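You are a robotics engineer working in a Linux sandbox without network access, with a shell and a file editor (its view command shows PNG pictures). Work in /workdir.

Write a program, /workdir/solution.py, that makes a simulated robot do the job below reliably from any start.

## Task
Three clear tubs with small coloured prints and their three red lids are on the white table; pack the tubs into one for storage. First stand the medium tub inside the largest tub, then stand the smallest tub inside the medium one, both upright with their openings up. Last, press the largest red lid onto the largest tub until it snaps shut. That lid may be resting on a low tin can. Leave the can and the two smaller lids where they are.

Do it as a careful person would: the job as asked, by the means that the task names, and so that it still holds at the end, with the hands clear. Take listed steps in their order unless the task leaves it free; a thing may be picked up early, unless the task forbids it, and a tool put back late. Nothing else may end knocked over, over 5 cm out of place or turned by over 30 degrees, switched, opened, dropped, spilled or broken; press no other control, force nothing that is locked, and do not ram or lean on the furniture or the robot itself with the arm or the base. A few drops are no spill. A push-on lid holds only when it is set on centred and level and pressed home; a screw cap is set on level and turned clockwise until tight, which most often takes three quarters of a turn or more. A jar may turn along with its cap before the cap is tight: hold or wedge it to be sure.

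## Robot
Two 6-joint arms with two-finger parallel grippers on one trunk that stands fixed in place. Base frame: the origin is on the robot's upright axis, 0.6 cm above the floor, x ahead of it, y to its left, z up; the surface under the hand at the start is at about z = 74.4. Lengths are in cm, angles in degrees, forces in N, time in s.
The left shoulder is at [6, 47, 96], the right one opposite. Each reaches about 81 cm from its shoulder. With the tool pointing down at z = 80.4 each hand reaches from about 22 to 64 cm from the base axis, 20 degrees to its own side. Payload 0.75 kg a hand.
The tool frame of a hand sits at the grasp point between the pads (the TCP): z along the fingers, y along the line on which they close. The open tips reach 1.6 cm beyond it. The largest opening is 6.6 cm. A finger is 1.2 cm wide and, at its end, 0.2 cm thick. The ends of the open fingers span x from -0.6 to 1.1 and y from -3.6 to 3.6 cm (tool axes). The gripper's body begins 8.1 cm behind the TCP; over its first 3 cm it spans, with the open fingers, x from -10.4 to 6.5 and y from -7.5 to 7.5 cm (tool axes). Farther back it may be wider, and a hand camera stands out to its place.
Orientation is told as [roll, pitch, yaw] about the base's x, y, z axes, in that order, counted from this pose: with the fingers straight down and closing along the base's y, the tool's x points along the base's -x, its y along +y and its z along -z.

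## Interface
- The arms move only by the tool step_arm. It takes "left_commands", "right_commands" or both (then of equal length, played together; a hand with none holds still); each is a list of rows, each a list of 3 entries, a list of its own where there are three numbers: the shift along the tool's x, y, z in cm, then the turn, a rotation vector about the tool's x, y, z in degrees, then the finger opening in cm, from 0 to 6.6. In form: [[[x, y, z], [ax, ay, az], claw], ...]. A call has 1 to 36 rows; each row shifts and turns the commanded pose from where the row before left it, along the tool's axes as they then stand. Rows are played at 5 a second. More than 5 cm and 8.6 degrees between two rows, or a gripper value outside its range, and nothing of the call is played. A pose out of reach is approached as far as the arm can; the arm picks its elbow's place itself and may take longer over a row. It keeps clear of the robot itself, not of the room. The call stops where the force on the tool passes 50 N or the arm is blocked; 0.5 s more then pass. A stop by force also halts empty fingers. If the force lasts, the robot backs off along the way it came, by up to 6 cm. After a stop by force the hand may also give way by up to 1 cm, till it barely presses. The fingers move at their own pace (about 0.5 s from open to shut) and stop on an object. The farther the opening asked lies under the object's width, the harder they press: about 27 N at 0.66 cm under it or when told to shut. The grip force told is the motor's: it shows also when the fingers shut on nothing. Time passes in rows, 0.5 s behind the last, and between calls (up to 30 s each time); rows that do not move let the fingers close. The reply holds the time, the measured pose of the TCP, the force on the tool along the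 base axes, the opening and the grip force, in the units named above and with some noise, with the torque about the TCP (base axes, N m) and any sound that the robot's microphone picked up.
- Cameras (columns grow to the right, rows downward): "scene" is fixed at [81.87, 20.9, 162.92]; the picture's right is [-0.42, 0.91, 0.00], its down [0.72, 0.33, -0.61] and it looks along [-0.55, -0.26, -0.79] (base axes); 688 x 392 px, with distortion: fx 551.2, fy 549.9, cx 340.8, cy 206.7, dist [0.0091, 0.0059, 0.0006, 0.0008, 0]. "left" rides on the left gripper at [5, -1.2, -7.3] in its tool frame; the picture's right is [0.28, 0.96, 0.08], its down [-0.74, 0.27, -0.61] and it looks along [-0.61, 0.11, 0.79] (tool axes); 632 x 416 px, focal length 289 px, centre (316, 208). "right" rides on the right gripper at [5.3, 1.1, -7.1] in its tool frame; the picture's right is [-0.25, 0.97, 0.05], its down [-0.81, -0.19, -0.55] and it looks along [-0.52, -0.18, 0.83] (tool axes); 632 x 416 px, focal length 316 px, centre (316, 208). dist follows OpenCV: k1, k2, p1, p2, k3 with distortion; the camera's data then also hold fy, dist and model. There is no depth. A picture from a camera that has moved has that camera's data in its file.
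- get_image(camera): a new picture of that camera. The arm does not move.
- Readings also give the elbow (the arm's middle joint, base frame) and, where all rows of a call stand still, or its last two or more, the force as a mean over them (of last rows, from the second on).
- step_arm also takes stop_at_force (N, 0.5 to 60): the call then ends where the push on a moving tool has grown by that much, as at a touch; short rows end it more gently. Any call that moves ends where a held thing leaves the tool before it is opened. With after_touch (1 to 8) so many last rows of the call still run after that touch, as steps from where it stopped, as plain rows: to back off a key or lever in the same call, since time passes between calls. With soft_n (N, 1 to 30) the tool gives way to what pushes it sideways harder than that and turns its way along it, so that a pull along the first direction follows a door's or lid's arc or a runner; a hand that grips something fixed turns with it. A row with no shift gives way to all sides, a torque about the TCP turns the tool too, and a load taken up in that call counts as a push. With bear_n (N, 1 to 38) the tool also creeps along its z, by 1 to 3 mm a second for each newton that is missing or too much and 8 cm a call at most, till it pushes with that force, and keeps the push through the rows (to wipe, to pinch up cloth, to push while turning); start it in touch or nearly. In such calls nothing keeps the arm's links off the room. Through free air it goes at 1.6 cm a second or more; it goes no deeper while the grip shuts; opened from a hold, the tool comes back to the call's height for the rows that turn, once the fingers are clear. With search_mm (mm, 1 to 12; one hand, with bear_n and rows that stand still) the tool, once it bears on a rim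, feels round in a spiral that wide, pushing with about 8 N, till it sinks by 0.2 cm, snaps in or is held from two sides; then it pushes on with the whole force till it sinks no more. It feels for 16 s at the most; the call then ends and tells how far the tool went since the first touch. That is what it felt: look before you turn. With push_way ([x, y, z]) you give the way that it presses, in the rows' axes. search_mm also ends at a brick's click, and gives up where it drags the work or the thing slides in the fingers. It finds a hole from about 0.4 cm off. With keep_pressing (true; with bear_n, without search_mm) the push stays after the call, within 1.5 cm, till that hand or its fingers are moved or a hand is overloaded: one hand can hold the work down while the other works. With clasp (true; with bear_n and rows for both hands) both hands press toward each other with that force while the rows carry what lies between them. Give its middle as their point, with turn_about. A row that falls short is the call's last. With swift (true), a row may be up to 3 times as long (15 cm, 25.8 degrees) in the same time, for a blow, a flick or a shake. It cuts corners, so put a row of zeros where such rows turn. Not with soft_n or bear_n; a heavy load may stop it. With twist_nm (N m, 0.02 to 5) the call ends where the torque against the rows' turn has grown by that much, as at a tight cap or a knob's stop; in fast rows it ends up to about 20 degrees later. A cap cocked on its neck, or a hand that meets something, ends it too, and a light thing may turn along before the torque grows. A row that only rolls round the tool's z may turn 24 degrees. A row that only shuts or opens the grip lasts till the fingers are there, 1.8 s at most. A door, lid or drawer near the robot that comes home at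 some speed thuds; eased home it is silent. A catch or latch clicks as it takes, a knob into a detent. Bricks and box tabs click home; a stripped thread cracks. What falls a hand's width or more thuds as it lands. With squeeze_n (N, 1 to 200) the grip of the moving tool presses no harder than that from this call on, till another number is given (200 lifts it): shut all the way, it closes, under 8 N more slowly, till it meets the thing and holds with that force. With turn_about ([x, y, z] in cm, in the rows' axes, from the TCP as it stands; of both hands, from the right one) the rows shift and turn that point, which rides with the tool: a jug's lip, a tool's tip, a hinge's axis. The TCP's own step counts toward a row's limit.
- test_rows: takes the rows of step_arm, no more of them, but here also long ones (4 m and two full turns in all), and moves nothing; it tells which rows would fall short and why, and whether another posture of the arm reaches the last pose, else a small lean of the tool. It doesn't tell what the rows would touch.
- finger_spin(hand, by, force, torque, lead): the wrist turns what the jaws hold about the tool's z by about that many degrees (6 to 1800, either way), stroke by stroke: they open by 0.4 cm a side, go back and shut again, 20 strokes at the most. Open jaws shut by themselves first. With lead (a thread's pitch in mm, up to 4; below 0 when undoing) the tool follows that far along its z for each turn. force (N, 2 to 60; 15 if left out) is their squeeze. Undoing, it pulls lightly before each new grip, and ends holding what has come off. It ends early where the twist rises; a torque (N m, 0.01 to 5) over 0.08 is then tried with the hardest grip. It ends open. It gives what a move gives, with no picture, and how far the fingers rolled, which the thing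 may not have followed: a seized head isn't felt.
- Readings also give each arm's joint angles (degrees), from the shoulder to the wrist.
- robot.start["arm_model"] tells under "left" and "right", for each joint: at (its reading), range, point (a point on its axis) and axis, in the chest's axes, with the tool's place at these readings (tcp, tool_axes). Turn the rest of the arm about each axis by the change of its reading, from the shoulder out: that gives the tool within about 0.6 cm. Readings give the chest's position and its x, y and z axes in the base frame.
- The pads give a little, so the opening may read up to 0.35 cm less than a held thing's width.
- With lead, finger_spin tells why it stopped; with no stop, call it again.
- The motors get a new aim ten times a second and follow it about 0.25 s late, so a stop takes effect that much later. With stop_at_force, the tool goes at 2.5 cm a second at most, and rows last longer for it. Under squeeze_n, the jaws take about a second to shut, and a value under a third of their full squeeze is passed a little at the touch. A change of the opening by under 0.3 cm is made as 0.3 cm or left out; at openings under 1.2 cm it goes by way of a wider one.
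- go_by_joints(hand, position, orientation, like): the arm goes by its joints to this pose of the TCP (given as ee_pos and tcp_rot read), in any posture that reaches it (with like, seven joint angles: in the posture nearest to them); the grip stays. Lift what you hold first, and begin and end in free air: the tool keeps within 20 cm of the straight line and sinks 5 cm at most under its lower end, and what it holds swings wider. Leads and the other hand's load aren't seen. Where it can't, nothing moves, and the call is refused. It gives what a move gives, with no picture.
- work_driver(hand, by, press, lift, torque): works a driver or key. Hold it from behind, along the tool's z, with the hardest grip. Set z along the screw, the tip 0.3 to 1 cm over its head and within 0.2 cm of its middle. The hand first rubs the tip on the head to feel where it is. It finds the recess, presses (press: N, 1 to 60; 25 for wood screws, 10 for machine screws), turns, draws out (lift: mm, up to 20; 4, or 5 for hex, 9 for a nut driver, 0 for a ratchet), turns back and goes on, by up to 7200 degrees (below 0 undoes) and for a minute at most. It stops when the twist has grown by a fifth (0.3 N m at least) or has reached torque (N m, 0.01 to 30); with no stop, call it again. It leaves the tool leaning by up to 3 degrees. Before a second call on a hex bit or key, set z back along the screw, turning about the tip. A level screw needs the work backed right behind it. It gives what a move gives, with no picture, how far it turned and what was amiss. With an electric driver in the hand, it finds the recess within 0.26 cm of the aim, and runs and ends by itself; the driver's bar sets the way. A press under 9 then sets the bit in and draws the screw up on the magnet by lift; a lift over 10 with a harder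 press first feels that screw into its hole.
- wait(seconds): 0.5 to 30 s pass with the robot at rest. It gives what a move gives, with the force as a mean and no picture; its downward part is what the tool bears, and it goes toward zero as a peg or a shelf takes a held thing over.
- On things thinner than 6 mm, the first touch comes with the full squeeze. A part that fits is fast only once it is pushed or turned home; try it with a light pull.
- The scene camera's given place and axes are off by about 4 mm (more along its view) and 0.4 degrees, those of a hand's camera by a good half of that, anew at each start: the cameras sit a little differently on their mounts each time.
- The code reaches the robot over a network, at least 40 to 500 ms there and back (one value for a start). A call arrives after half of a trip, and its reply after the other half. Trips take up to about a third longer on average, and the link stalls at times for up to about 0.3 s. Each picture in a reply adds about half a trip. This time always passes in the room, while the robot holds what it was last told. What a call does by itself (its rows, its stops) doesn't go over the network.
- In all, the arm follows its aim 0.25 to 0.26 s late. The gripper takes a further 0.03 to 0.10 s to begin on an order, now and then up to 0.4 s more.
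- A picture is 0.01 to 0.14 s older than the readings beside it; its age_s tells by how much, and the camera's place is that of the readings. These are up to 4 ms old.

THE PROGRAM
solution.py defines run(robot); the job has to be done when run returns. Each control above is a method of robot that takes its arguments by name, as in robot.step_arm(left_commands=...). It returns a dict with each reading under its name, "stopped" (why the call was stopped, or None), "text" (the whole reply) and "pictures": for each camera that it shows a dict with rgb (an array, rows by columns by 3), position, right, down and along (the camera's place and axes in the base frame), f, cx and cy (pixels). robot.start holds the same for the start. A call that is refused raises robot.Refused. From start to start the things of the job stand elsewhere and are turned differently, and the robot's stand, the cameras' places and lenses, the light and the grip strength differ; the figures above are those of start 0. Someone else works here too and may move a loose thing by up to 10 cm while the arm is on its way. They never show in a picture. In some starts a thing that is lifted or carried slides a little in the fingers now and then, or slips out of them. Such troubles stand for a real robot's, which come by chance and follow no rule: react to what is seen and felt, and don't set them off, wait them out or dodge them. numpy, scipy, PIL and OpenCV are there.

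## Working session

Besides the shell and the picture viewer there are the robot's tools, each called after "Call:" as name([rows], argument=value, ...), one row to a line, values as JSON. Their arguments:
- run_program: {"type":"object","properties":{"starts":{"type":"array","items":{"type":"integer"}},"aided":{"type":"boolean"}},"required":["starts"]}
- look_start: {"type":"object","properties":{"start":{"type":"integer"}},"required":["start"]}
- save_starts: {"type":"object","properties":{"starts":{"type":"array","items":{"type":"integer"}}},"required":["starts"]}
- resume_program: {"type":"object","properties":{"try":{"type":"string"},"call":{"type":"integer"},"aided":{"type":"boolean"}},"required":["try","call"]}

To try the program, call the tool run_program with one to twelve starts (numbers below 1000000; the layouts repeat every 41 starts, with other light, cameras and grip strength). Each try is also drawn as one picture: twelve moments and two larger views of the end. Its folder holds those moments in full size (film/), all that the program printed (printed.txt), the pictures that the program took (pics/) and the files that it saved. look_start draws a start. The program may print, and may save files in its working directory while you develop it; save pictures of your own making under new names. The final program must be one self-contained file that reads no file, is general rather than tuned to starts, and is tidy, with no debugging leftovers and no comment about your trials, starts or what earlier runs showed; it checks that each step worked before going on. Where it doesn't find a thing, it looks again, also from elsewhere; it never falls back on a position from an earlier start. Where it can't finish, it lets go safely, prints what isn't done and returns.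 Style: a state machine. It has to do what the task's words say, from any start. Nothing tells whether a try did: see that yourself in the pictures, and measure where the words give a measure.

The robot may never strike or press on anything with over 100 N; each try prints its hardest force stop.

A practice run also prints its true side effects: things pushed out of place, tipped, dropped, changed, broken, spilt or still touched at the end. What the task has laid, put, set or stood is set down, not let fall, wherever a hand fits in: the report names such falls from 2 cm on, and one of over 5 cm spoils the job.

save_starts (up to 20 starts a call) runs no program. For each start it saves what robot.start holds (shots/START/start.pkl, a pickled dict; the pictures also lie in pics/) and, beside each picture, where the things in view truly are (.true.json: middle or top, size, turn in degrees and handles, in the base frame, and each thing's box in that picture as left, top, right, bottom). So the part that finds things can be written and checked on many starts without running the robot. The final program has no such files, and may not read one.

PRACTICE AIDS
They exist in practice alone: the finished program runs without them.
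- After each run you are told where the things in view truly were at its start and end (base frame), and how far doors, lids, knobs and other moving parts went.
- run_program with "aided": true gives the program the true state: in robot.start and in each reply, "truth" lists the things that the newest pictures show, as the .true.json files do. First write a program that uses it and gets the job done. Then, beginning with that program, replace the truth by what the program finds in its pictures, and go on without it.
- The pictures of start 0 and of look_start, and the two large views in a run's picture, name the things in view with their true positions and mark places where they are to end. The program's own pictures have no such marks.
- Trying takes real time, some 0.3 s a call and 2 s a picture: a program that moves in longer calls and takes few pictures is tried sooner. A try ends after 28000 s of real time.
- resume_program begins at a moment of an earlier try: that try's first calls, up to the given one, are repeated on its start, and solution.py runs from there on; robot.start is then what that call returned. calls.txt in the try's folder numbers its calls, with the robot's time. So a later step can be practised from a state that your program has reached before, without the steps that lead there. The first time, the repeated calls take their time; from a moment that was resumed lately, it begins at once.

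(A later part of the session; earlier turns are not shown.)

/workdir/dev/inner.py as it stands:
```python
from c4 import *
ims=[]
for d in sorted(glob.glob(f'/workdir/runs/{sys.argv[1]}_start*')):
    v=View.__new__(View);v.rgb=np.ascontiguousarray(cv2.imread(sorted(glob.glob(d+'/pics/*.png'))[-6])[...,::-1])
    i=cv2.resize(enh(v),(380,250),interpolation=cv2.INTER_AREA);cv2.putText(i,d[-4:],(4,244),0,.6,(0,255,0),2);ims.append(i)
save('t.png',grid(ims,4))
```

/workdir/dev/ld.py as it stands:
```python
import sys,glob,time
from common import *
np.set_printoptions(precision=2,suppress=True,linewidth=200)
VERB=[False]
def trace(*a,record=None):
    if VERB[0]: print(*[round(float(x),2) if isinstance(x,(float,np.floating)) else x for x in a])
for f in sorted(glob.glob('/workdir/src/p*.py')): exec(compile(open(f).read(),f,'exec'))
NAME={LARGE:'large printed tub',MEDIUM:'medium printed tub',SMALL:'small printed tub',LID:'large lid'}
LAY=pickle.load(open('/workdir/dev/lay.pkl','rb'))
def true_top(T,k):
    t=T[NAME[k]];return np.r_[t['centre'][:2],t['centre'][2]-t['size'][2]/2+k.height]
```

```bash
cd /workdir/dev; cat ends.py | head -40; python3 ends.py 050 1028:40.6,16.2,77.4 1029:43.5,49.1,77.9 1030:50.4,-51.0,79.2 1031:44.8,-9.7,78.2 1032:47.0,-84.0,79.2 1033:33.9,4.5,79.2 1034:59.8,57.8,79.3 1035:45.3,-2.1,78.0 1036:43.9,-2.1,77.7 1037:61.1,13.9,78.5 1038:44.2,-7.9,78.2 1039:54.9,-7.5,78.1 | head -20; cp t.png ends050.png; python3 inner.py 050 | head -20; cp t.png inner050.png
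```

```text
# ends.py RUN start:x,y,z ...  -> crops of each try's last frame round the large tub, over the last look into it
from ld import *
import json
ims=[]
for a in sys.argv[2:]:
    s,p=a.split(':');p=np.array(eval(p));d=f'/workdir/runs/{sys.argv[1]}_start{s}'
    im=cv2.imread(sorted(glob.glob(d+'/film/*'))[-1])[...,::-1];ref=cv2.imread(d+'/pics/000_scene.png')
    v=View(dict(json.load(open(d+'/pics/000_scene.json')),rgb=im));k=im.shape[1]/ref.shape[1]
    c=v.project(p)*k;h=int(13*v.focal[0]*k/norm(p-v.eye))
    i=cv2.resize(cv2.getRectSubPix(np.ascontiguousarray(im),(2*h,2*h),tuple(map(float,c))),(260,260),interpolation=cv2.INTER_CUBIC)
    i=np.clip(i*(215/np.percentile(i,90)),0,255).astype(np.uint8);cv2.putText(i,s,(4,16),0,.6,(0,0,255),2);ims.append(i)
save('t.png',grid(ims,4))
```

View /workdir/dev/ends050.png

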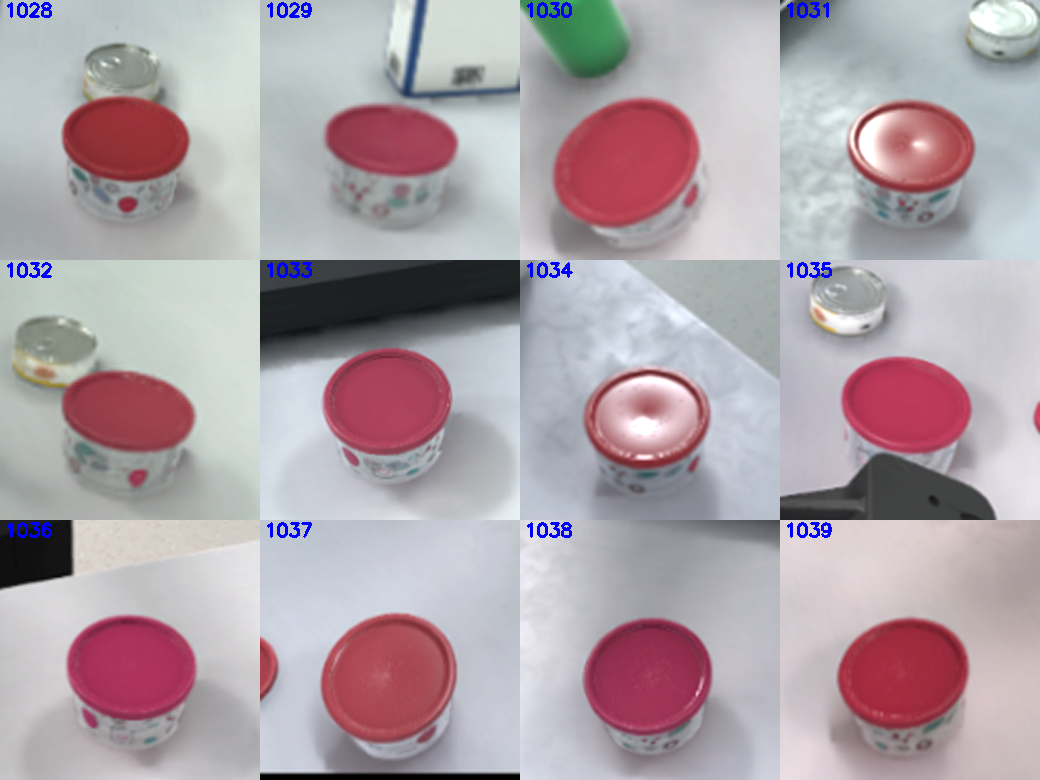

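View /workdir/dev/inner050.png

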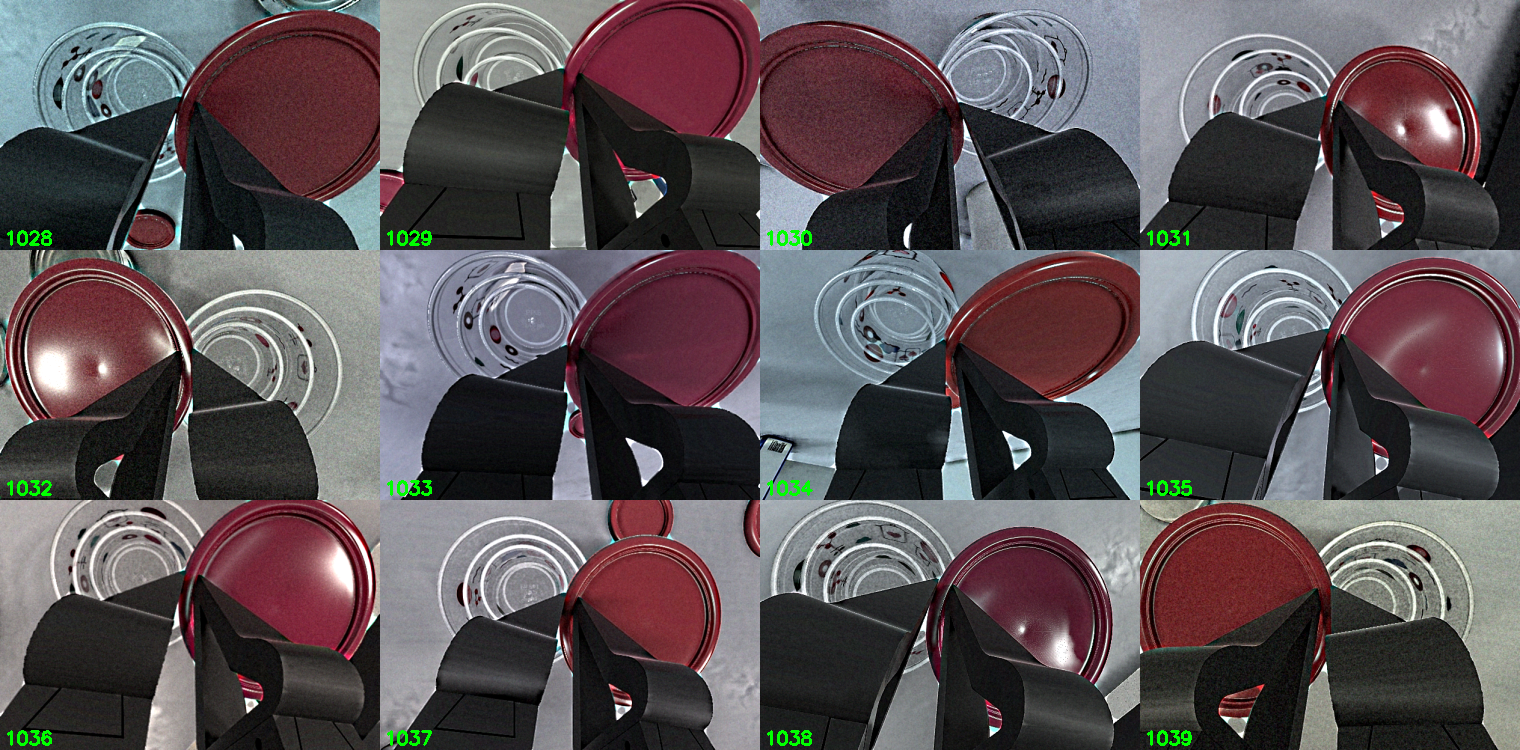

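```bash
cd /workdir/runs; tail -4 050_start1035/calls.txt | cut -c1-300; echo; grep -n -i "snap\|thud\|stop" 050_start1039/calls.txt | cut -c1-200 | head -12; ls 050_start1035; cmp ../solution.py ../dev/final_v7.py && echo same
```

```text
151 237.0 s step_arm
152 238.1 s step_arm
153 239.7 s step_arm
154 246.1 s step_arm

calls.txt
film
film.png
pics
printed.txt
solution.py
same
```

View /workdir/runs/050_start1035/film.png

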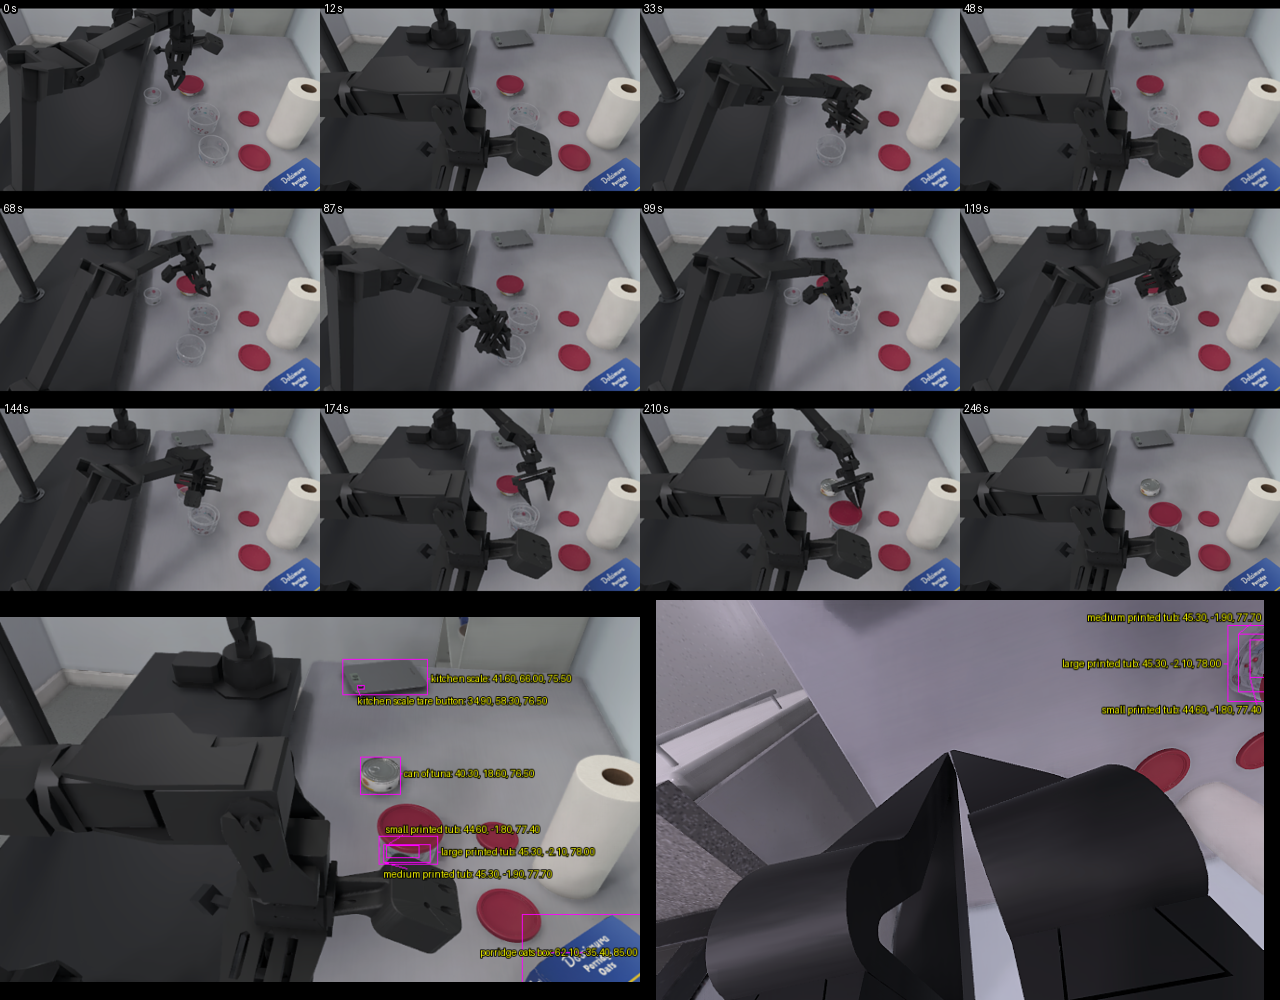

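Call:
run_program(starts=[1022,1023,1024,1025,1026,1027,1040,1054,1061,1095,1046,1050])

```text
start 1022: the program ran to its end; ended at 163 s after 127 calls; force stops 0; side effects: none; picture: runs/051_start1022/film.png
truly, at the start (base frame, cm): medium printed tub middle [40.9, -35.1, 78.1], turned 56.0 degrees; tub large top [44.1, -13.3, 75.6], turned 78.0 degrees; small printed tub middle [23.3, -22.5, 77.5], turned -156.0 degrees; tub medium top [40.9, -35.1, 75.6], turned 56.0 degrees; large printed tub middle [44.1, -13.3, 78.7], turned 78.0 degrees; large lid middle [45.6, 11.1, 79.3], turned -100.0 degrees; washing-up liquid pump middle [58.7, -55.8, 93.2], slid to -0.0 (shut 0.0, open 1.3); porridge oats box middle [40.3, -58.1, 86.1], turned -97.0 degrees; kitchen roll middle [70.4, 0.5, 86.8], turned -161.0 degrees; small lid middle [60.7, -16.3, 75.8], turned -131.0 degrees; medium lid middle [59.0, -36.3, 75.8], turned -102.0 degrees; washing-up liquid middle [58.0, -56.7, 82.6], turned 140.0 degrees
truly, at the end (base frame, cm): medium printed tub middle [44.0, -13.8, 78.4], turned 76.0 degrees; small printed tub middle [43.5, -14.0, 78.1], turned -168.0 degrees; large printed tub middle [43.9, -13.7, 78.7], turned 78.0 degrees; porridge oats box middle [40.3, -58.1, 86.1], turned -97.0 degrees; washing-up liquid pump middle [58.7, -55.8, 93.2], slid to -0.0 (shut 0.0, open 1.3); washing-up liquid middle [58.0, -56.7, 82.6], turned 140.0 degrees; large lid middle [43.9, -13.7, 81.9], turned -149.0 degrees; medium lid middle [59.0, -36.3, 75.8], turned -102.0 degrees
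truly, parts that move: washing-up liquid pump slides from 0 (shut) to 13 (open) mm: -0 at the start, -0 to -0 on the way, -0 at the end
approach: the large lid lies otherwise than planned for
Done: the tubs are nested and the lid is snapped on.

start 1023: the program ran to its end; ended at 313 s after 173 calls; force stops 0; side effects: none; picture: runs/051_start1023/film.png
truly, at the start (base frame, cm): medium printed tub middle [70.0, -22.0, 78.3], turned 68.0 degrees; small printed tub middle [37.3, -5.8, 77.7], turned 70.0 degrees; tub medium top [70.0, -22.0, 75.8], turned 68.0 degrees; large printed tub middle [53.1, -0.5, 78.9], turned 105.0 degrees; large lid middle [57.3, 28.5, 79.5], turned -65.0 degrees; can of tuna middle [57.3, 28.5, 77.4], turned -65.0 degrees; funnel middle [72.3, 21.8, 81.7], turned -92.0 degrees; porridge oats box middle [60.4, -49.9, 86.1], turned -56.0 degrees
truly, at the end (base frame, cm): medium printed tub middle [53.7, -0.5, 78.6], turned 67.0 degrees; large printed tub middle [53.6, -0.6, 78.9], turned 104.0 degrees; porridge oats box middle [60.4, -49.9, 86.1], turned -56.0 degrees; kitchen scale middle [39.8, 67.0, 76.4], turned -54.0 degrees
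approach: the medium tub lies otherwise than planned for
approach: the medium tub is not seen where it was
approach: the medium tub lies otherwise than planned for
approach: the large lid lies otherwise than planned for
Done: the tubs are nested and the lid is snapped on.

start 1024: the program ran to its end; ended at 243 s after 154 calls; force stops 1, the hardest at 50 N; side effects: none; picture: runs/051_start1024/film.png
truly, at the start (base frame, cm): medium printed tub middle [62.3, -21.1, 77.6], turned 32.0 degrees; tub large top [44.2, 5.1, 75.1], turned 111.0 degrees; small printed tub middle [35.8, -8.3, 77.0], turned 8.0 degrees; tub medium top [62.3, -21.1, 75.1], turned 32.0 degrees; large printed tub middle [44.2, 5.1, 78.2], turned 111.0 degrees; porridge oats box middle [63.3, -52.2, 85.3], turned -111.0 degrees; large lid middle [43.3, 22.0, 78.8], turned -104.0 degrees; can of tuna middle [43.3, 22.0, 76.7], turned -104.0 degrees; small lid middle [75.4, 4.1, 75.3], turned -42.0 degrees
truly, at the end (base frame, cm): medium printed tub middle [44.2, 5.1, 77.9], turned 97.0 degrees; large printed tub middle [44.3, 4.6, 78.2], turned 112.0 degrees; kitchen scale middle [25.0, 64.5, 75.7], turned -37.0 degrees; porridge oats box middle [63.3, -52.2, 85.3], turned -111.0 degrees; can of tuna middle [43.3, 22.0, 76.7], turned -104.0 degrees
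approach: the medium tub is not seen where it was
press: the lid does not snap
Done: the tubs are nested and the lid is snapped on.

start 1025: the program ran to its end; ended at 224 s after 140 calls; force stops 0; side effects: none; picture: runs/051_start1025/film.png
truly, at the start (base frame, cm): medium printed tub middle [53.4, -27.1, 77.1], turned -178.0 degrees; tub large top [52.1, -9.4, 74.6], turned 138.0 degrees; small printed tub middle [35.5, -19.8, 76.5], turned -49.0 degrees; tub medium top [53.4, -27.1, 74.6], turned -178.0 degrees; large printed tub middle [52.1, -9.4, 77.7], turned 138.0 degrees; porridge oats box middle [61.4, -49.8, 85.6], turned -40.0 degrees; medium lid middle [69.3, -33.7, 74.8], turned -102.0 degrees; large lid middle [40.4, 25.3, 78.3], turned -70.0 degrees; can of tuna middle [40.4, 25.3, 76.2], turned -70.0 degrees; small lid middle [67.0, -14.1, 74.8], turned -123.0 degrees
truly, at the end (base frame, cm): medium printed tub middle [51.9, -9.4, 77.4], turned -136.0 degrees; tub large top [51.4, -9.3, 74.6], turned 137.0 degrees; small printed tub middle [51.8, -8.8, 77.1], turned -53.0 degrees; tub medium top [51.9, -9.4, 74.9], turned -136.0 degrees; large printed tub middle [51.4, -9.3, 77.7], turned 137.0 degrees; porridge oats box middle [61.4, -49.8, 85.6], turned -40.0 degrees; kitchen scale middle [30.5, 69.0, 75.2], turned -85.0 degrees; can of tuna middle [40.4, 25.3, 76.2], turned -70.0 degrees
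Done: the tubs are nested and the lid is snapped on.

start 1026: the program ran to its end; ended at 318 s after 140 calls; force stops 0; side effects: tub medium was dropped, not set down; medium printed tub was let fall 5 cm into its place; picture: runs/051_start1026/film.png
truly, at the start (base frame, cm): medium printed tub middle [66.1, -26.4, 77.9], turned 66.0 degrees; tub large top [57.5, -0.7, 75.4], turned 13.0 degrees; small printed tub middle [42.1, -13.6, 77.3], turned 126.0 degrees; tub medium top [66.1, -26.4, 75.4], turned 66.0 degrees; large printed tub middle [57.5, -0.7, 78.5], turned 13.0 degrees; large lid middle [46.9, 24.2, 79.0], turned -131.0 degrees; can of tuna middle [46.9, 24.2, 77.0], turned -131.0 degrees
truly, at the end (base frame, cm): medium printed tub middle [57.4, -0.5, 78.2], turned 159.0 degrees; large printed tub middle [57.3, -0.5, 78.5], turned 14.0 degrees; kitchen scale tare button middle [23.2, 56.3, 77.0], slid to -0.0 (shut 0.0, open 0.2); kitchen scale middle [32.1, 61.4, 76.0], turned -93.0 degrees; porridge oats box middle [56.4, -56.6, 85.1], turned 63.0 degrees; can of tuna middle [47.0, 24.1, 77.0], turned -131.0 degrees
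truly, parts that move: kitchen scale tare button slides from 0 (shut) to 2 (open) mm: -0 at the start, -0 to -0 on the way, -0 at the end
approach: the medium tub is not seen where it was
nest: the right arm stopped in row 4 (right hand): the held thing left the tool; the commanded pose is now the measured one
Done: the tubs are nested and the lid is snapped on.

start 1027: the program ran to its end; ended at 260 s after 144 calls; force stops 0; side effects: none; picture: runs/051_start1027/film.png
truly, at the start (base frame, cm): medium printed tub middle [58.2, -21.9, 77.8], turned 113.0 degrees; tub large top [55.3, 1.8, 75.3], turned -117.0 degrees; small printed tub middle [43.0, -11.1, 77.2], turned 163.0 degrees; tub medium top [58.2, -21.9, 75.3], turned 113.0 degrees; large printed tub middle [55.3, 1.8, 78.4], turned -117.0 degrees; large lid middle [53.0, 21.8, 79.0], turned -42.0 degrees; can of tuna middle [53.0, 21.8, 76.9], turned -42.0 degrees; kitchen scale tare button middle [30.5, 45.2, 76.9], slid to -0.0 (shut 0.0, open 0.2); medium lid middle [72.9, -18.3, 75.5], turned -36.0 degrees; small lid middle [70.1, 0.8, 75.5], turned -60.0 degrees
truly, at the end (base frame, cm): medium printed tub middle [55.2, 2.7, 78.1], turned 85.0 degrees; large printed tub middle [55.4, 2.2, 78.4], turned -118.0 degrees; kitchen scale tare button middle [30.5, 45.2, 76.9], slid to -0.0 (shut 0.0, open 0.2); kitchen scale middle [34.8, 54.5, 75.9], turned -57.0 degrees
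truly, parts that move: kitchen scale tare button slides from 0 (shut) to 2 (open) mm: -0 at the start, -0 to -0 on the way, -0 at the end; washing-up liquid pump slides from 0 (shut) to 13 (open) mm: -0 at the start, -0 to -0 on the way, -0 at the end
approach: the medium tub is not seen where it was
Done: the tubs are nested and the lid is snapped on.

start 1040: the program ran to its end; ended at 176 s after 118 calls; force stops 0; side effects: none; picture: runs/051_start1040/film.png
truly, at the start (base frame, cm): medium printed tub middle [45.0, -8.8, 77.6], turned -51.0 degrees; tub large top [48.4, 9.1, 75.1], turned 77.0 degrees; small printed tub middle [22.9, 9.2, 77.0], turned -104.0 degrees; tub medium top [45.0, -8.8, 75.1], turned -51.0 degrees; large printed tub middle [48.4, 9.1, 78.2], turned 77.0 degrees; large lid middle [38.2, 31.9, 78.8], turned -119.0 degrees; can of tuna middle [38.2, 31.9, 76.7], turned -119.0 degrees; kitchen roll middle [65.8, 30.8, 86.3], turned -89.0 degrees; small lid middle [60.5, 8.2, 75.3], turned -118.0 degrees; kitchen scale middle [25.8, 63.2, 75.7], turned -140.0 degrees
truly, at the end (base frame, cm): medium printed tub middle [48.2, 8.9, 77.9], turned -74.0 degrees; small printed tub middle [48.0, 8.8, 77.6], turned -11.0 degrees; large printed tub middle [47.9, 9.1, 78.2], turned 77.0 degrees; can of tuna middle [38.2, 31.9, 76.7], turned -119.0 degrees; kitchen scale middle [25.8, 63.2, 75.7], turned -140.0 degrees; kitchen roll middle [65.8, 30.8, 86.3], turned -89.0 degrees
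Done: the tubs are nested and the lid is snapped on.

start 1054: the program ran to its end; ended at 276 s after 177 calls; force stops 0; side effects: none; picture: runs/051_start1054/film.png
truly, at the start (base frame, cm): medium printed tub middle [60.2, -7.4, 78.5], turned 102.0 degrees; tub large top [60.8, 17.8, 76.0], turned 176.0 degrees; small printed tub middle [34.4, -11.7, 77.9], turned -118.0 degrees; tub medium top [60.2, -7.4, 76.0], turned 102.0 degrees; large printed tub middle [60.8, 17.8, 79.1], turned 176.0 degrees; large lid middle [40.5, 20.7, 79.7], turned -116.0 degrees; washing-up liquid pump middle [63.4, 37.9, 93.6], slid to -0.0 (shut 0.0, open 1.3)
truly, at the end (base frame, cm): washing-up liquid pump middle [63.4, 37.9, 93.6], slid to -0.0 (shut 0.0, open 1.3); washing-up liquid middle [62.8, 39.0, 83.1], turned 27.0 degrees
truly, parts that move: washing-up liquid pump slides from 0 (shut) to 13 (open) mm: -0 at the start, -0 to -0 on the way, -0 at the end
carry: the left arm stopped in row 12 (left hand): the held thing left the tool; the commanded pose is now the measured one
approach: the large lid lies otherwise than planned for
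Done: the tubs are nested and the lid is snapped on.

start 1061: the program ran to its end; ended at 649 s after 420 calls; force stops 6, the hardest at 52 N; side effects: none; picture: runs/051_start1061/film.png
truly, at the start (base frame, cm): medium printed tub middle [50.2, -12.0, 76.9], turned 162.0 degrees; tub large top [48.3, 4.1, 74.4], turned 130.0 degrees; small printed tub middle [23.4, -8.8, 76.3], turned -12.0 degrees; tub medium top [50.2, -12.0, 74.4], turned 162.0 degrees; large printed tub middle [48.3, 4.1, 77.5], turned 130.0 degrees; large lid middle [52.5, 20.5, 78.0], turned -102.0 degrees; can of tuna middle [52.5, 20.5, 76.0], turned -102.0 degrees; small lid middle [63.8, -1.8, 74.6], turned -45.0 degrees; medium lid middle [67.1, -19.3, 74.6], turned -105.0 degrees
truly, at the end (base frame, cm): medium printed tub middle [50.2, 6.7, 77.2], turned -144.0 degrees; large printed tub middle [50.6, 6.4, 77.5], turned 133.0 degrees
truly, parts that move: kitchen scale tare button slides from 0 (shut) to 2 (open) mm: -0 at the start, -0 to -0 on the way, -0 at the end
press: the lid does not snap
press: the lid does not snap
press: the lid does not snap
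press: the lid does not snap
press: the lid does not snap
press: the lid does not snap
press: the lid does not snap
press: the lid does not snap
press: the lid does not snap
Done: the tubs are nested and the lid is snapped on.

start 1095: the program ran to its end; ended at 206 s after 137 calls; force stops 0; side effects: none; picture: runs/051_start1095/film.png
truly, at the start (base frame, cm): medium printed tub middle [60.2, -7.4, 78.5], turned 102.0 degrees; tub large top [60.8, 17.8, 76.0], turned 176.0 degrees; small printed tub middle [34.4, -11.7, 77.9], turned -118.0 degrees; tub medium top [60.2, -7.4, 76.0], turned 102.0 degrees; large printed tub middle [60.8, 17.8, 79.1], turned 176.0 degrees; large lid middle [40.5, 20.7, 79.7], turned -116.0 degrees; can of tuna middle [40.5, 20.7, 77.6], turned -116.0 degrees; washing-up liquid pump middle [65.8, 43.5, 93.6], slid to -0.0 (shut 0.0, open 1.3); washing-up liquid middle [67.0, 43.1, 83.1], turned -110.0 degrees
truly, at the end (base frame, cm): medium printed tub middle [61.0, 18.5, 78.8], turned 116.0 degrees; large printed tub middle [61.1, 18.0, 79.1], turned 176.0 degrees; porridge oats box middle [49.4, -52.1, 87.1], turned -8.0 degrees; can of tuna middle [40.6, 20.7, 77.6], turned -116.0 degrees
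truly, parts that move: washing-up liquid pump slides from 0 (shut) to 13 (open) mm: -0 at the start, -0 to -0 on the way, -0 at the end
Done: the tubs are nested and the lid is snapped on.

start 1046: the program ran to its end; ended at 384 s after 211 calls; force stops 0; side effects: none; picture: runs/051_start1046/film.png
truly, at the start (base frame, cm): medium printed tub middle [43.4, -23.5, 77.6], turned 126.0 degrees; tub large top [46.0, 5.2, 75.1], turned -52.0 degrees; small printed tub middle [30.8, -9.8, 77.0], turned -82.0 degrees; tub medium top [43.4, -23.5, 75.1], turned 126.0 degrees; large printed tub middle [46.0, 5.2, 78.2], turned -52.0 degrees; medium lid middle [58.9, -19.3, 75.3], turned -119.0 degrees; large lid middle [49.0, 29.1, 78.7], turned -140.0 degrees; small lid middle [60.8, -0.4, 75.3], turned -38.0 degrees; kitchen roll middle [64.6, -35.9, 86.3], turned 161.0 degrees; can of tuna middle [49.0, 29.1, 76.7], turned -140.0 degrees
truly, at the end (base frame, cm): large printed tub middle [46.0, 5.4, 78.2], turned -52.0 degrees; porridge oats box middle [53.0, -54.9, 86.4], turned -14.0 degrees; can of tuna middle [49.1, 29.2, 76.7], turned -141.0 degrees; kitchen scale middle [42.8, 69.9, 75.7], turned -94.0 degrees; kitchen roll middle [64.6, -35.9, 86.3], turned 161.0 degrees
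truly, parts that move: kitchen scale tare button slides from 0 (shut) to 2 (open) mm: -0 at the start, -0 to -0 on the way, -0 at the end
grasp: the left arm stopped in row 8 (left hand): the held thing left the tool; the commanded pose is now the measured one
approach: the small tub is not seen where it was
carry: the left arm stopped in row 4 (left hand): the held thing left the tool; the commanded pose is now the measured one
approach: the large lid lies otherwise than planned for
Done: the tubs are nested and the lid is snapped on.

start 1050: the program ran to its end; ended at 162 s after 118 calls; force stops 0; side effects: none; picture: runs/051_start1050/film.png
truly, at the start (base frame, cm): medium printed tub middle [60.5, -3.3, 77.7], turned 28.0 degrees; small printed tub middle [37.2, -5.6, 77.1], turned -132.0 degrees; tub medium top [60.5, -3.3, 75.2], turned 28.0 degrees; large printed tub middle [59.0, 20.7, 78.3], turned 164.0 degrees; large lid middle [44.8, 31.0, 78.9], turned -91.0 degrees; can of tuna middle [44.8, 31.0, 76.8], turned -91.0 degrees; funnel middle [65.2, 45.3, 81.1], turned -51.0 degrees; microwave door middle [57.0, -101.5, 106.0], turned to 0.0 degrees (shut 0.0, open 100.0); porridge oats box middle [79.7, 28.8, 86.0], turned 54.0 degrees
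truly, at the end (base frame, cm): medium printed tub middle [59.3, 20.5, 78.0], turned 75.0 degrees; small printed tub middle [59.3, 21.0, 77.7], turned -76.0 degrees; large printed tub middle [59.0, 21.0, 78.3], turned 165.0 degrees; can of tuna middle [44.8, 31.0, 76.8], turned -91.0 degrees; kitchen scale middle [24.9, 71.4, 75.8], turned -86.0 degrees
truly, parts that move: microwave door turns from 0 (shut) to 100 (open) degrees: 0 at the start, 0 to 0 on the way, 0 at the end
Done: the tubs are nested and the lid is snapped on.
```

```bash
cd /workdir/dev; python3 ends.py 051 1022:43.9,-13.7,78.7 1023:53.6,-0.6,78.9 1024:44.3,4.6,78.2 1025:51.4,-9.3,77.7 1026:57.3,-0.5,78.5 1027:55.4,2.2,78.4 1040:47.9,9.1,78.2 1054:60.8,17.8,79.1 1061:50.6,6.4,77.5 1095:61.1,18.0,79.1 1046:46.0,5.4,78.2 1050:59.0,21.0,78.3 | head -20; cp t.png ends051.png; python3 inner.py 051 | head -20; cp t.png inner051.png; cat pv.py; ls ../runs/051_start1026/pics | grep png | tr '\n' ' '; echo; ls ../runs/051_start1061/pics | grep png | tr '\n' ' '
```

```text
# pv.py RUN cols idx... : the run's own pictures by index
from c4 import *
F=sorted(glob.glob(f'/workdir/runs/{sys.argv[1]}/pics/*.png'));ims=[]
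for n in map(int,sys.argv[3:]):
    v=View.__new__(View);v.rgb=np.ascontiguousarray(cv2.imread(F[n])[...,::-1])
    i=cv2.resize(enh(v),(380,250),interpolation=cv2.INTER_AREA);cv2.putText(i,f'{n} '+F[n].split('/')[-1][:-4],(4,244),0,.5,(0,255,0),1);ims.append(i)
save('t.png',grid(ims,int(sys.argv[2])))
000_left.png 000_right.png 000_scene.png 006_scene.png 010_right.png 012_right.png 015_right.png 017_right.png 020_right.png 022_right.png 025_right.png 031_scene.png 035_right.png 037_right.png 040_right.png 042_right.png 045_right.png 047_right.png 050_right.png 055_right.png 058_right.png 060_right.png 072_right.png 076_right.png 078_right.png 080_right.png 083_right.png 085_right.png 088_right.png 090_right.png 095_right.png 097_right.png 100_right.png 106_right.png 108_right.png 111_right.png 117_left.png 120_left.png 122_left.png 124_left.png 127_left.png 129_left.png 131_left.png 137_left.png 140_left.png 142_left.png 149_left.png 151_left.png 157_right.png 159_right.png 
000_left.png 000_right.png 000_scene.png 006_scene.png 010_right.png 012_right.png 014_right.png 017_right.png 019_right.png 022_right.png 024_right.png 029_right.png 032_right.png 034_right.png 040_right.png 043_right.png 046_right.png 052_left.png 054_left.png 056_left.png 059_left.png 061_left.png 064_left.png 066_left.png 071_left.png 074_left.png 076_left.png 082_left.png 084_left.png 088_left.png 091_left.png 094_left.png 096_left.png 098_left.png 101_left.png 103_left.png 105_left.png 111_left.png 114_left.png 116_left.png 123_left.png 125_left.png 130_left.png 132_left.png 150_left.png 152_left.png 163_left.png 165_left.png 184_left.png 186_left.png 188_left.png 193_left.png 196_left.png 199_left.png 201_left.png 206_left.png 208_left.png 210_left.png 212_left.png 214_left.png 216_left.png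 219_left.png 224_left.png 226_left.png 229_left.png 235_left.png 237_left.png 242_left.png 244_left.png 262_left.png 264_left.png 274_left.png 276_left.png 294_left.png 297_left.png 299_left.png 304_left.png 306_left.png 309_left.png 311_left.png 316_left.png 318_left.png 320_left.png 322_left.png 324_left.png 326_left.png 328_left.png 334_left.png 336_left.png 338_left.png 344_left.png 347_left.png 351_left.png 353_left.png 370_left.png 372_left.png 382_left.png 384_left.png 402_left.png 404_left.png 406_left.png 411_left.png 413_left.png 416_left.png 418_left.png 423_left.png 425_left.png 427_left.png 429_left.png 431_left.png 433_left.png 435_left.png 440_left.png 443_left.png 445_left.png 451_left.png 453_left.png 457_left.png 459_left.png 
```

View /workdir/dev/ends051.png

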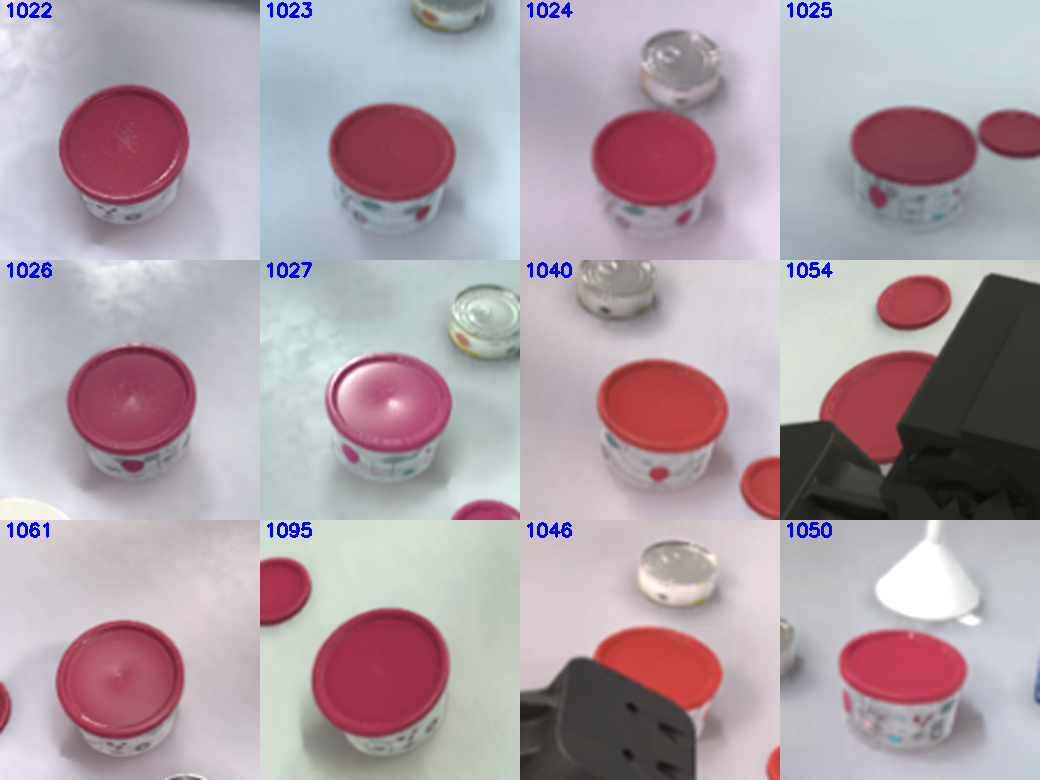

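View /workdir/dev/inner051.png

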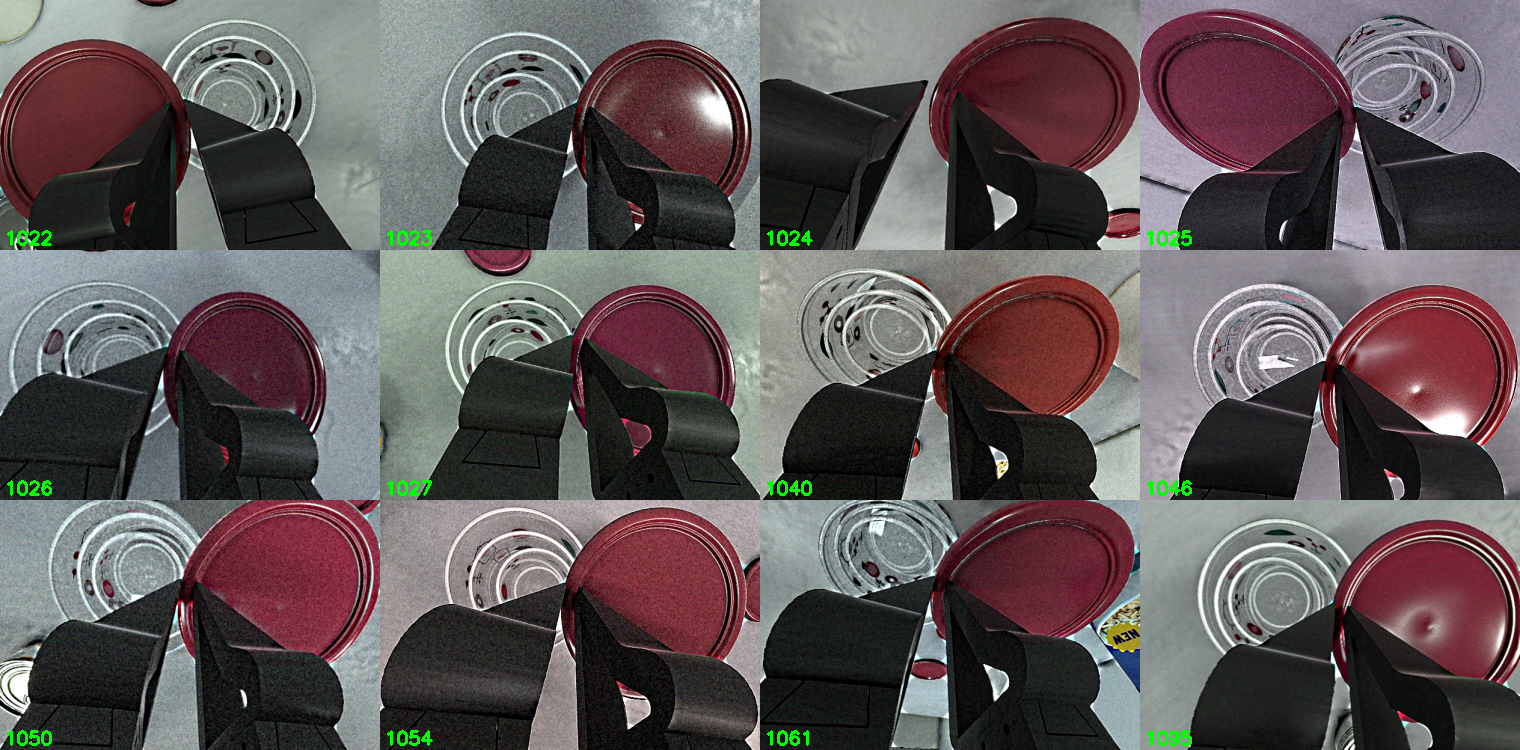

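```bash
cd /workdir/dev; python3 pv.py 051_start1026 4 16 17 18 19 20 21 22 23; cp t.png a.png; python3 pv.py 051_start1061 4 37 38 39 40 41 42 62 63 64 65 66 67 107 108 109 110; cp t.png b.png; sed -n '/def carry/,/def put_down/p' ../src/p6_job.py; grep -n "def let_go" -A16 ../src/p6_job.py; grep -n "def seated" -A8 ../src/p6_job.py; grep -n "def check_hold" -A28 ../src/p6_job.py
```

```text
    def carry(self):
        """Take the thing to beside the large tub and see that this has stayed put, or to over its spot on the table."""
        kind, hand, hold, goal = self.kind, self.hand, self.hold, self.transfer.goal
        if LARGE not in self.planner.around(goal):
            above = hold.pose(goal, self.transfer.place_yaw).moved(self.planner.hover(kind, goal))
            self.travel(hand, hand.station_for(above), hold.balls(kind))
            return self.put_down
        self.may_be_inside = kind is not LID
        self.travel(hand, hand.station_for(self.beside), hold.balls(kind))
        view = hand.view()
        self.check_hold(view)
        shift = apart(self.look(LARGE, NEAR, view).centre, self.glimpse.centre)
        trace('  SHIFT', shift)
        if shift > 0.6:
            raise Setback("the large tub has moved")
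        return self.lay_lid if kind is LID else self.nest

    def put_down(self):
169:    def let_go(self, opening, rest):
170-        """Open the fingers a little and draw them up off the rim. What clings to them is stood down and shaken off."""
171-        hand, kind, low = self.hand, self.kind, self.hand.pose
172-        fall = np.clip((low.to_base(self.hold.disc).centre - rest.centre) @ rest.axis, 0, 1.2)
173-        standing = low.moved((fall + 0.3) * (0.4 * self.hold.inward(low) - UP))
174-        hand.grip(opening)
175-        self.hold = None
176-        for _ in range(5):
177-            lying = see(hand.view(), kind, rest, Leeway(1.2, 0.8, 6.0)) or rest
178-            hand.glide(low.moved(1.5 * UP), 0.2, touching=True)
179-            view = hand.view()
180-            trace('  stays', lying.centre - rest.centre, see(view, kind, lying, STILL) and 1, 'follows', see(view, kind, lying.moved(1.5 * UP), Leeway(0.8, 0.7, 10.0)) is not None, TRUE(kind))
181-            if see(view, kind, lying, STILL) or not see(view, kind, lying.moved(1.5 * UP), Leeway(0.8, 0.7, 10.0)):
182-                break
183-            hand.glide(standing, 0.2, touching=True)
184-            hand.wriggle()
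185-        hand.glide(low.moved(3 * UP), 0.3)
164:    def seated(self):
165-        """The tool's pose when the held thing is in its place in or on the large tub."""
166-        pose = self.hold.pose(self.mouth.raised(SIGHT), self.transfer.place_yaw)
167-        return pose.moved((NESTED[self.kind] - SIGHT) * UP)
168-
169-    def let_go(self, opening, rest):
170-        """Open the fingers a little and draw them up off the rim. What clings to them is stood down and shaken off."""
171-        hand, kind, low = self.hand, self.kind, self.hand.pose
172-        fall = np.clip((low.to_base(self.hold.disc).centre - rest.centre) @ rest.axis, 0, 1.2)
153:    def check_hold(self, view=None):
154-        """Make sure that the thing is still between the fingers, and measure how it lies there now."""
155-        if self.hand.reading("width") < 0.1:
156-            raise Setback(f"the {self.kind.name} is not in the fingers")
157-        pose, planned = self.hand.pose, self.transfer.hold
158-        pinch = pose.place + pose.axes @ planned.pinch
159-        disc = see_held(view or self.hand.view(), self.kind, pose.to_base(planned.disc), pinch)
160-        trace('  held', None if disc is None else (pose.to_tool(disc).centre - planned.disc.centre, np.degrees(pose.to_tool(disc).axis - planned.disc.axis)), TRUE(self.kind))
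161-        if disc is not None:
162-            self.hold = planned._replace(disc=pose.to_tool(disc))
163-
164-    def seated(self):
165-        """The tool's pose when the held thing is in its place in or on the large tub."""
166-        pose = self.hold.pose(self.mouth.raised(SIGHT), self.transfer.place_yaw)
167-        return pose.moved((NESTED[self.kind] - SIGHT) * UP)
168-
169-    def let_go(self, opening, rest):
170-        """Open the fingers a little and draw them up off the rim. What clings to them is stood down and shaken off."""
171-        hand, kind, low = self.hand, self.kind, self.hand.pose
172-        fall = np.clip((low.to_base(self.hold.disc).centre - rest.centre) @ rest.axis, 0, 1.2)
173-        standing = low.moved((fall + 0.3) * (0.4 * self.hold.inward(low) - UP))
174-        hand.grip(opening)
175-        self.hold = None
176-        for _ in range(5):
177-            lying = see(hand.view(), kind, rest, Leeway(1.2, 0.8, 6.0)) or rest
178-            hand.glide(low.moved(1.5 * UP), 0.2, touching=True)
179-            view = hand.view()
180-            trace('  stays', lying.centre - rest.centre, see(view, kind, lying, STILL) and 1, 'follows', see(view, kind, lying.moved(1.5 * UP), Leeway(0.8, 0.7, 10.0)) is not None, TRUE(kind))
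181-            if see(view, kind, lying, STILL) or not see(view, kind, lying.moved(1.5 * UP), Leeway(0.8, 0.7, 10.0)):
```

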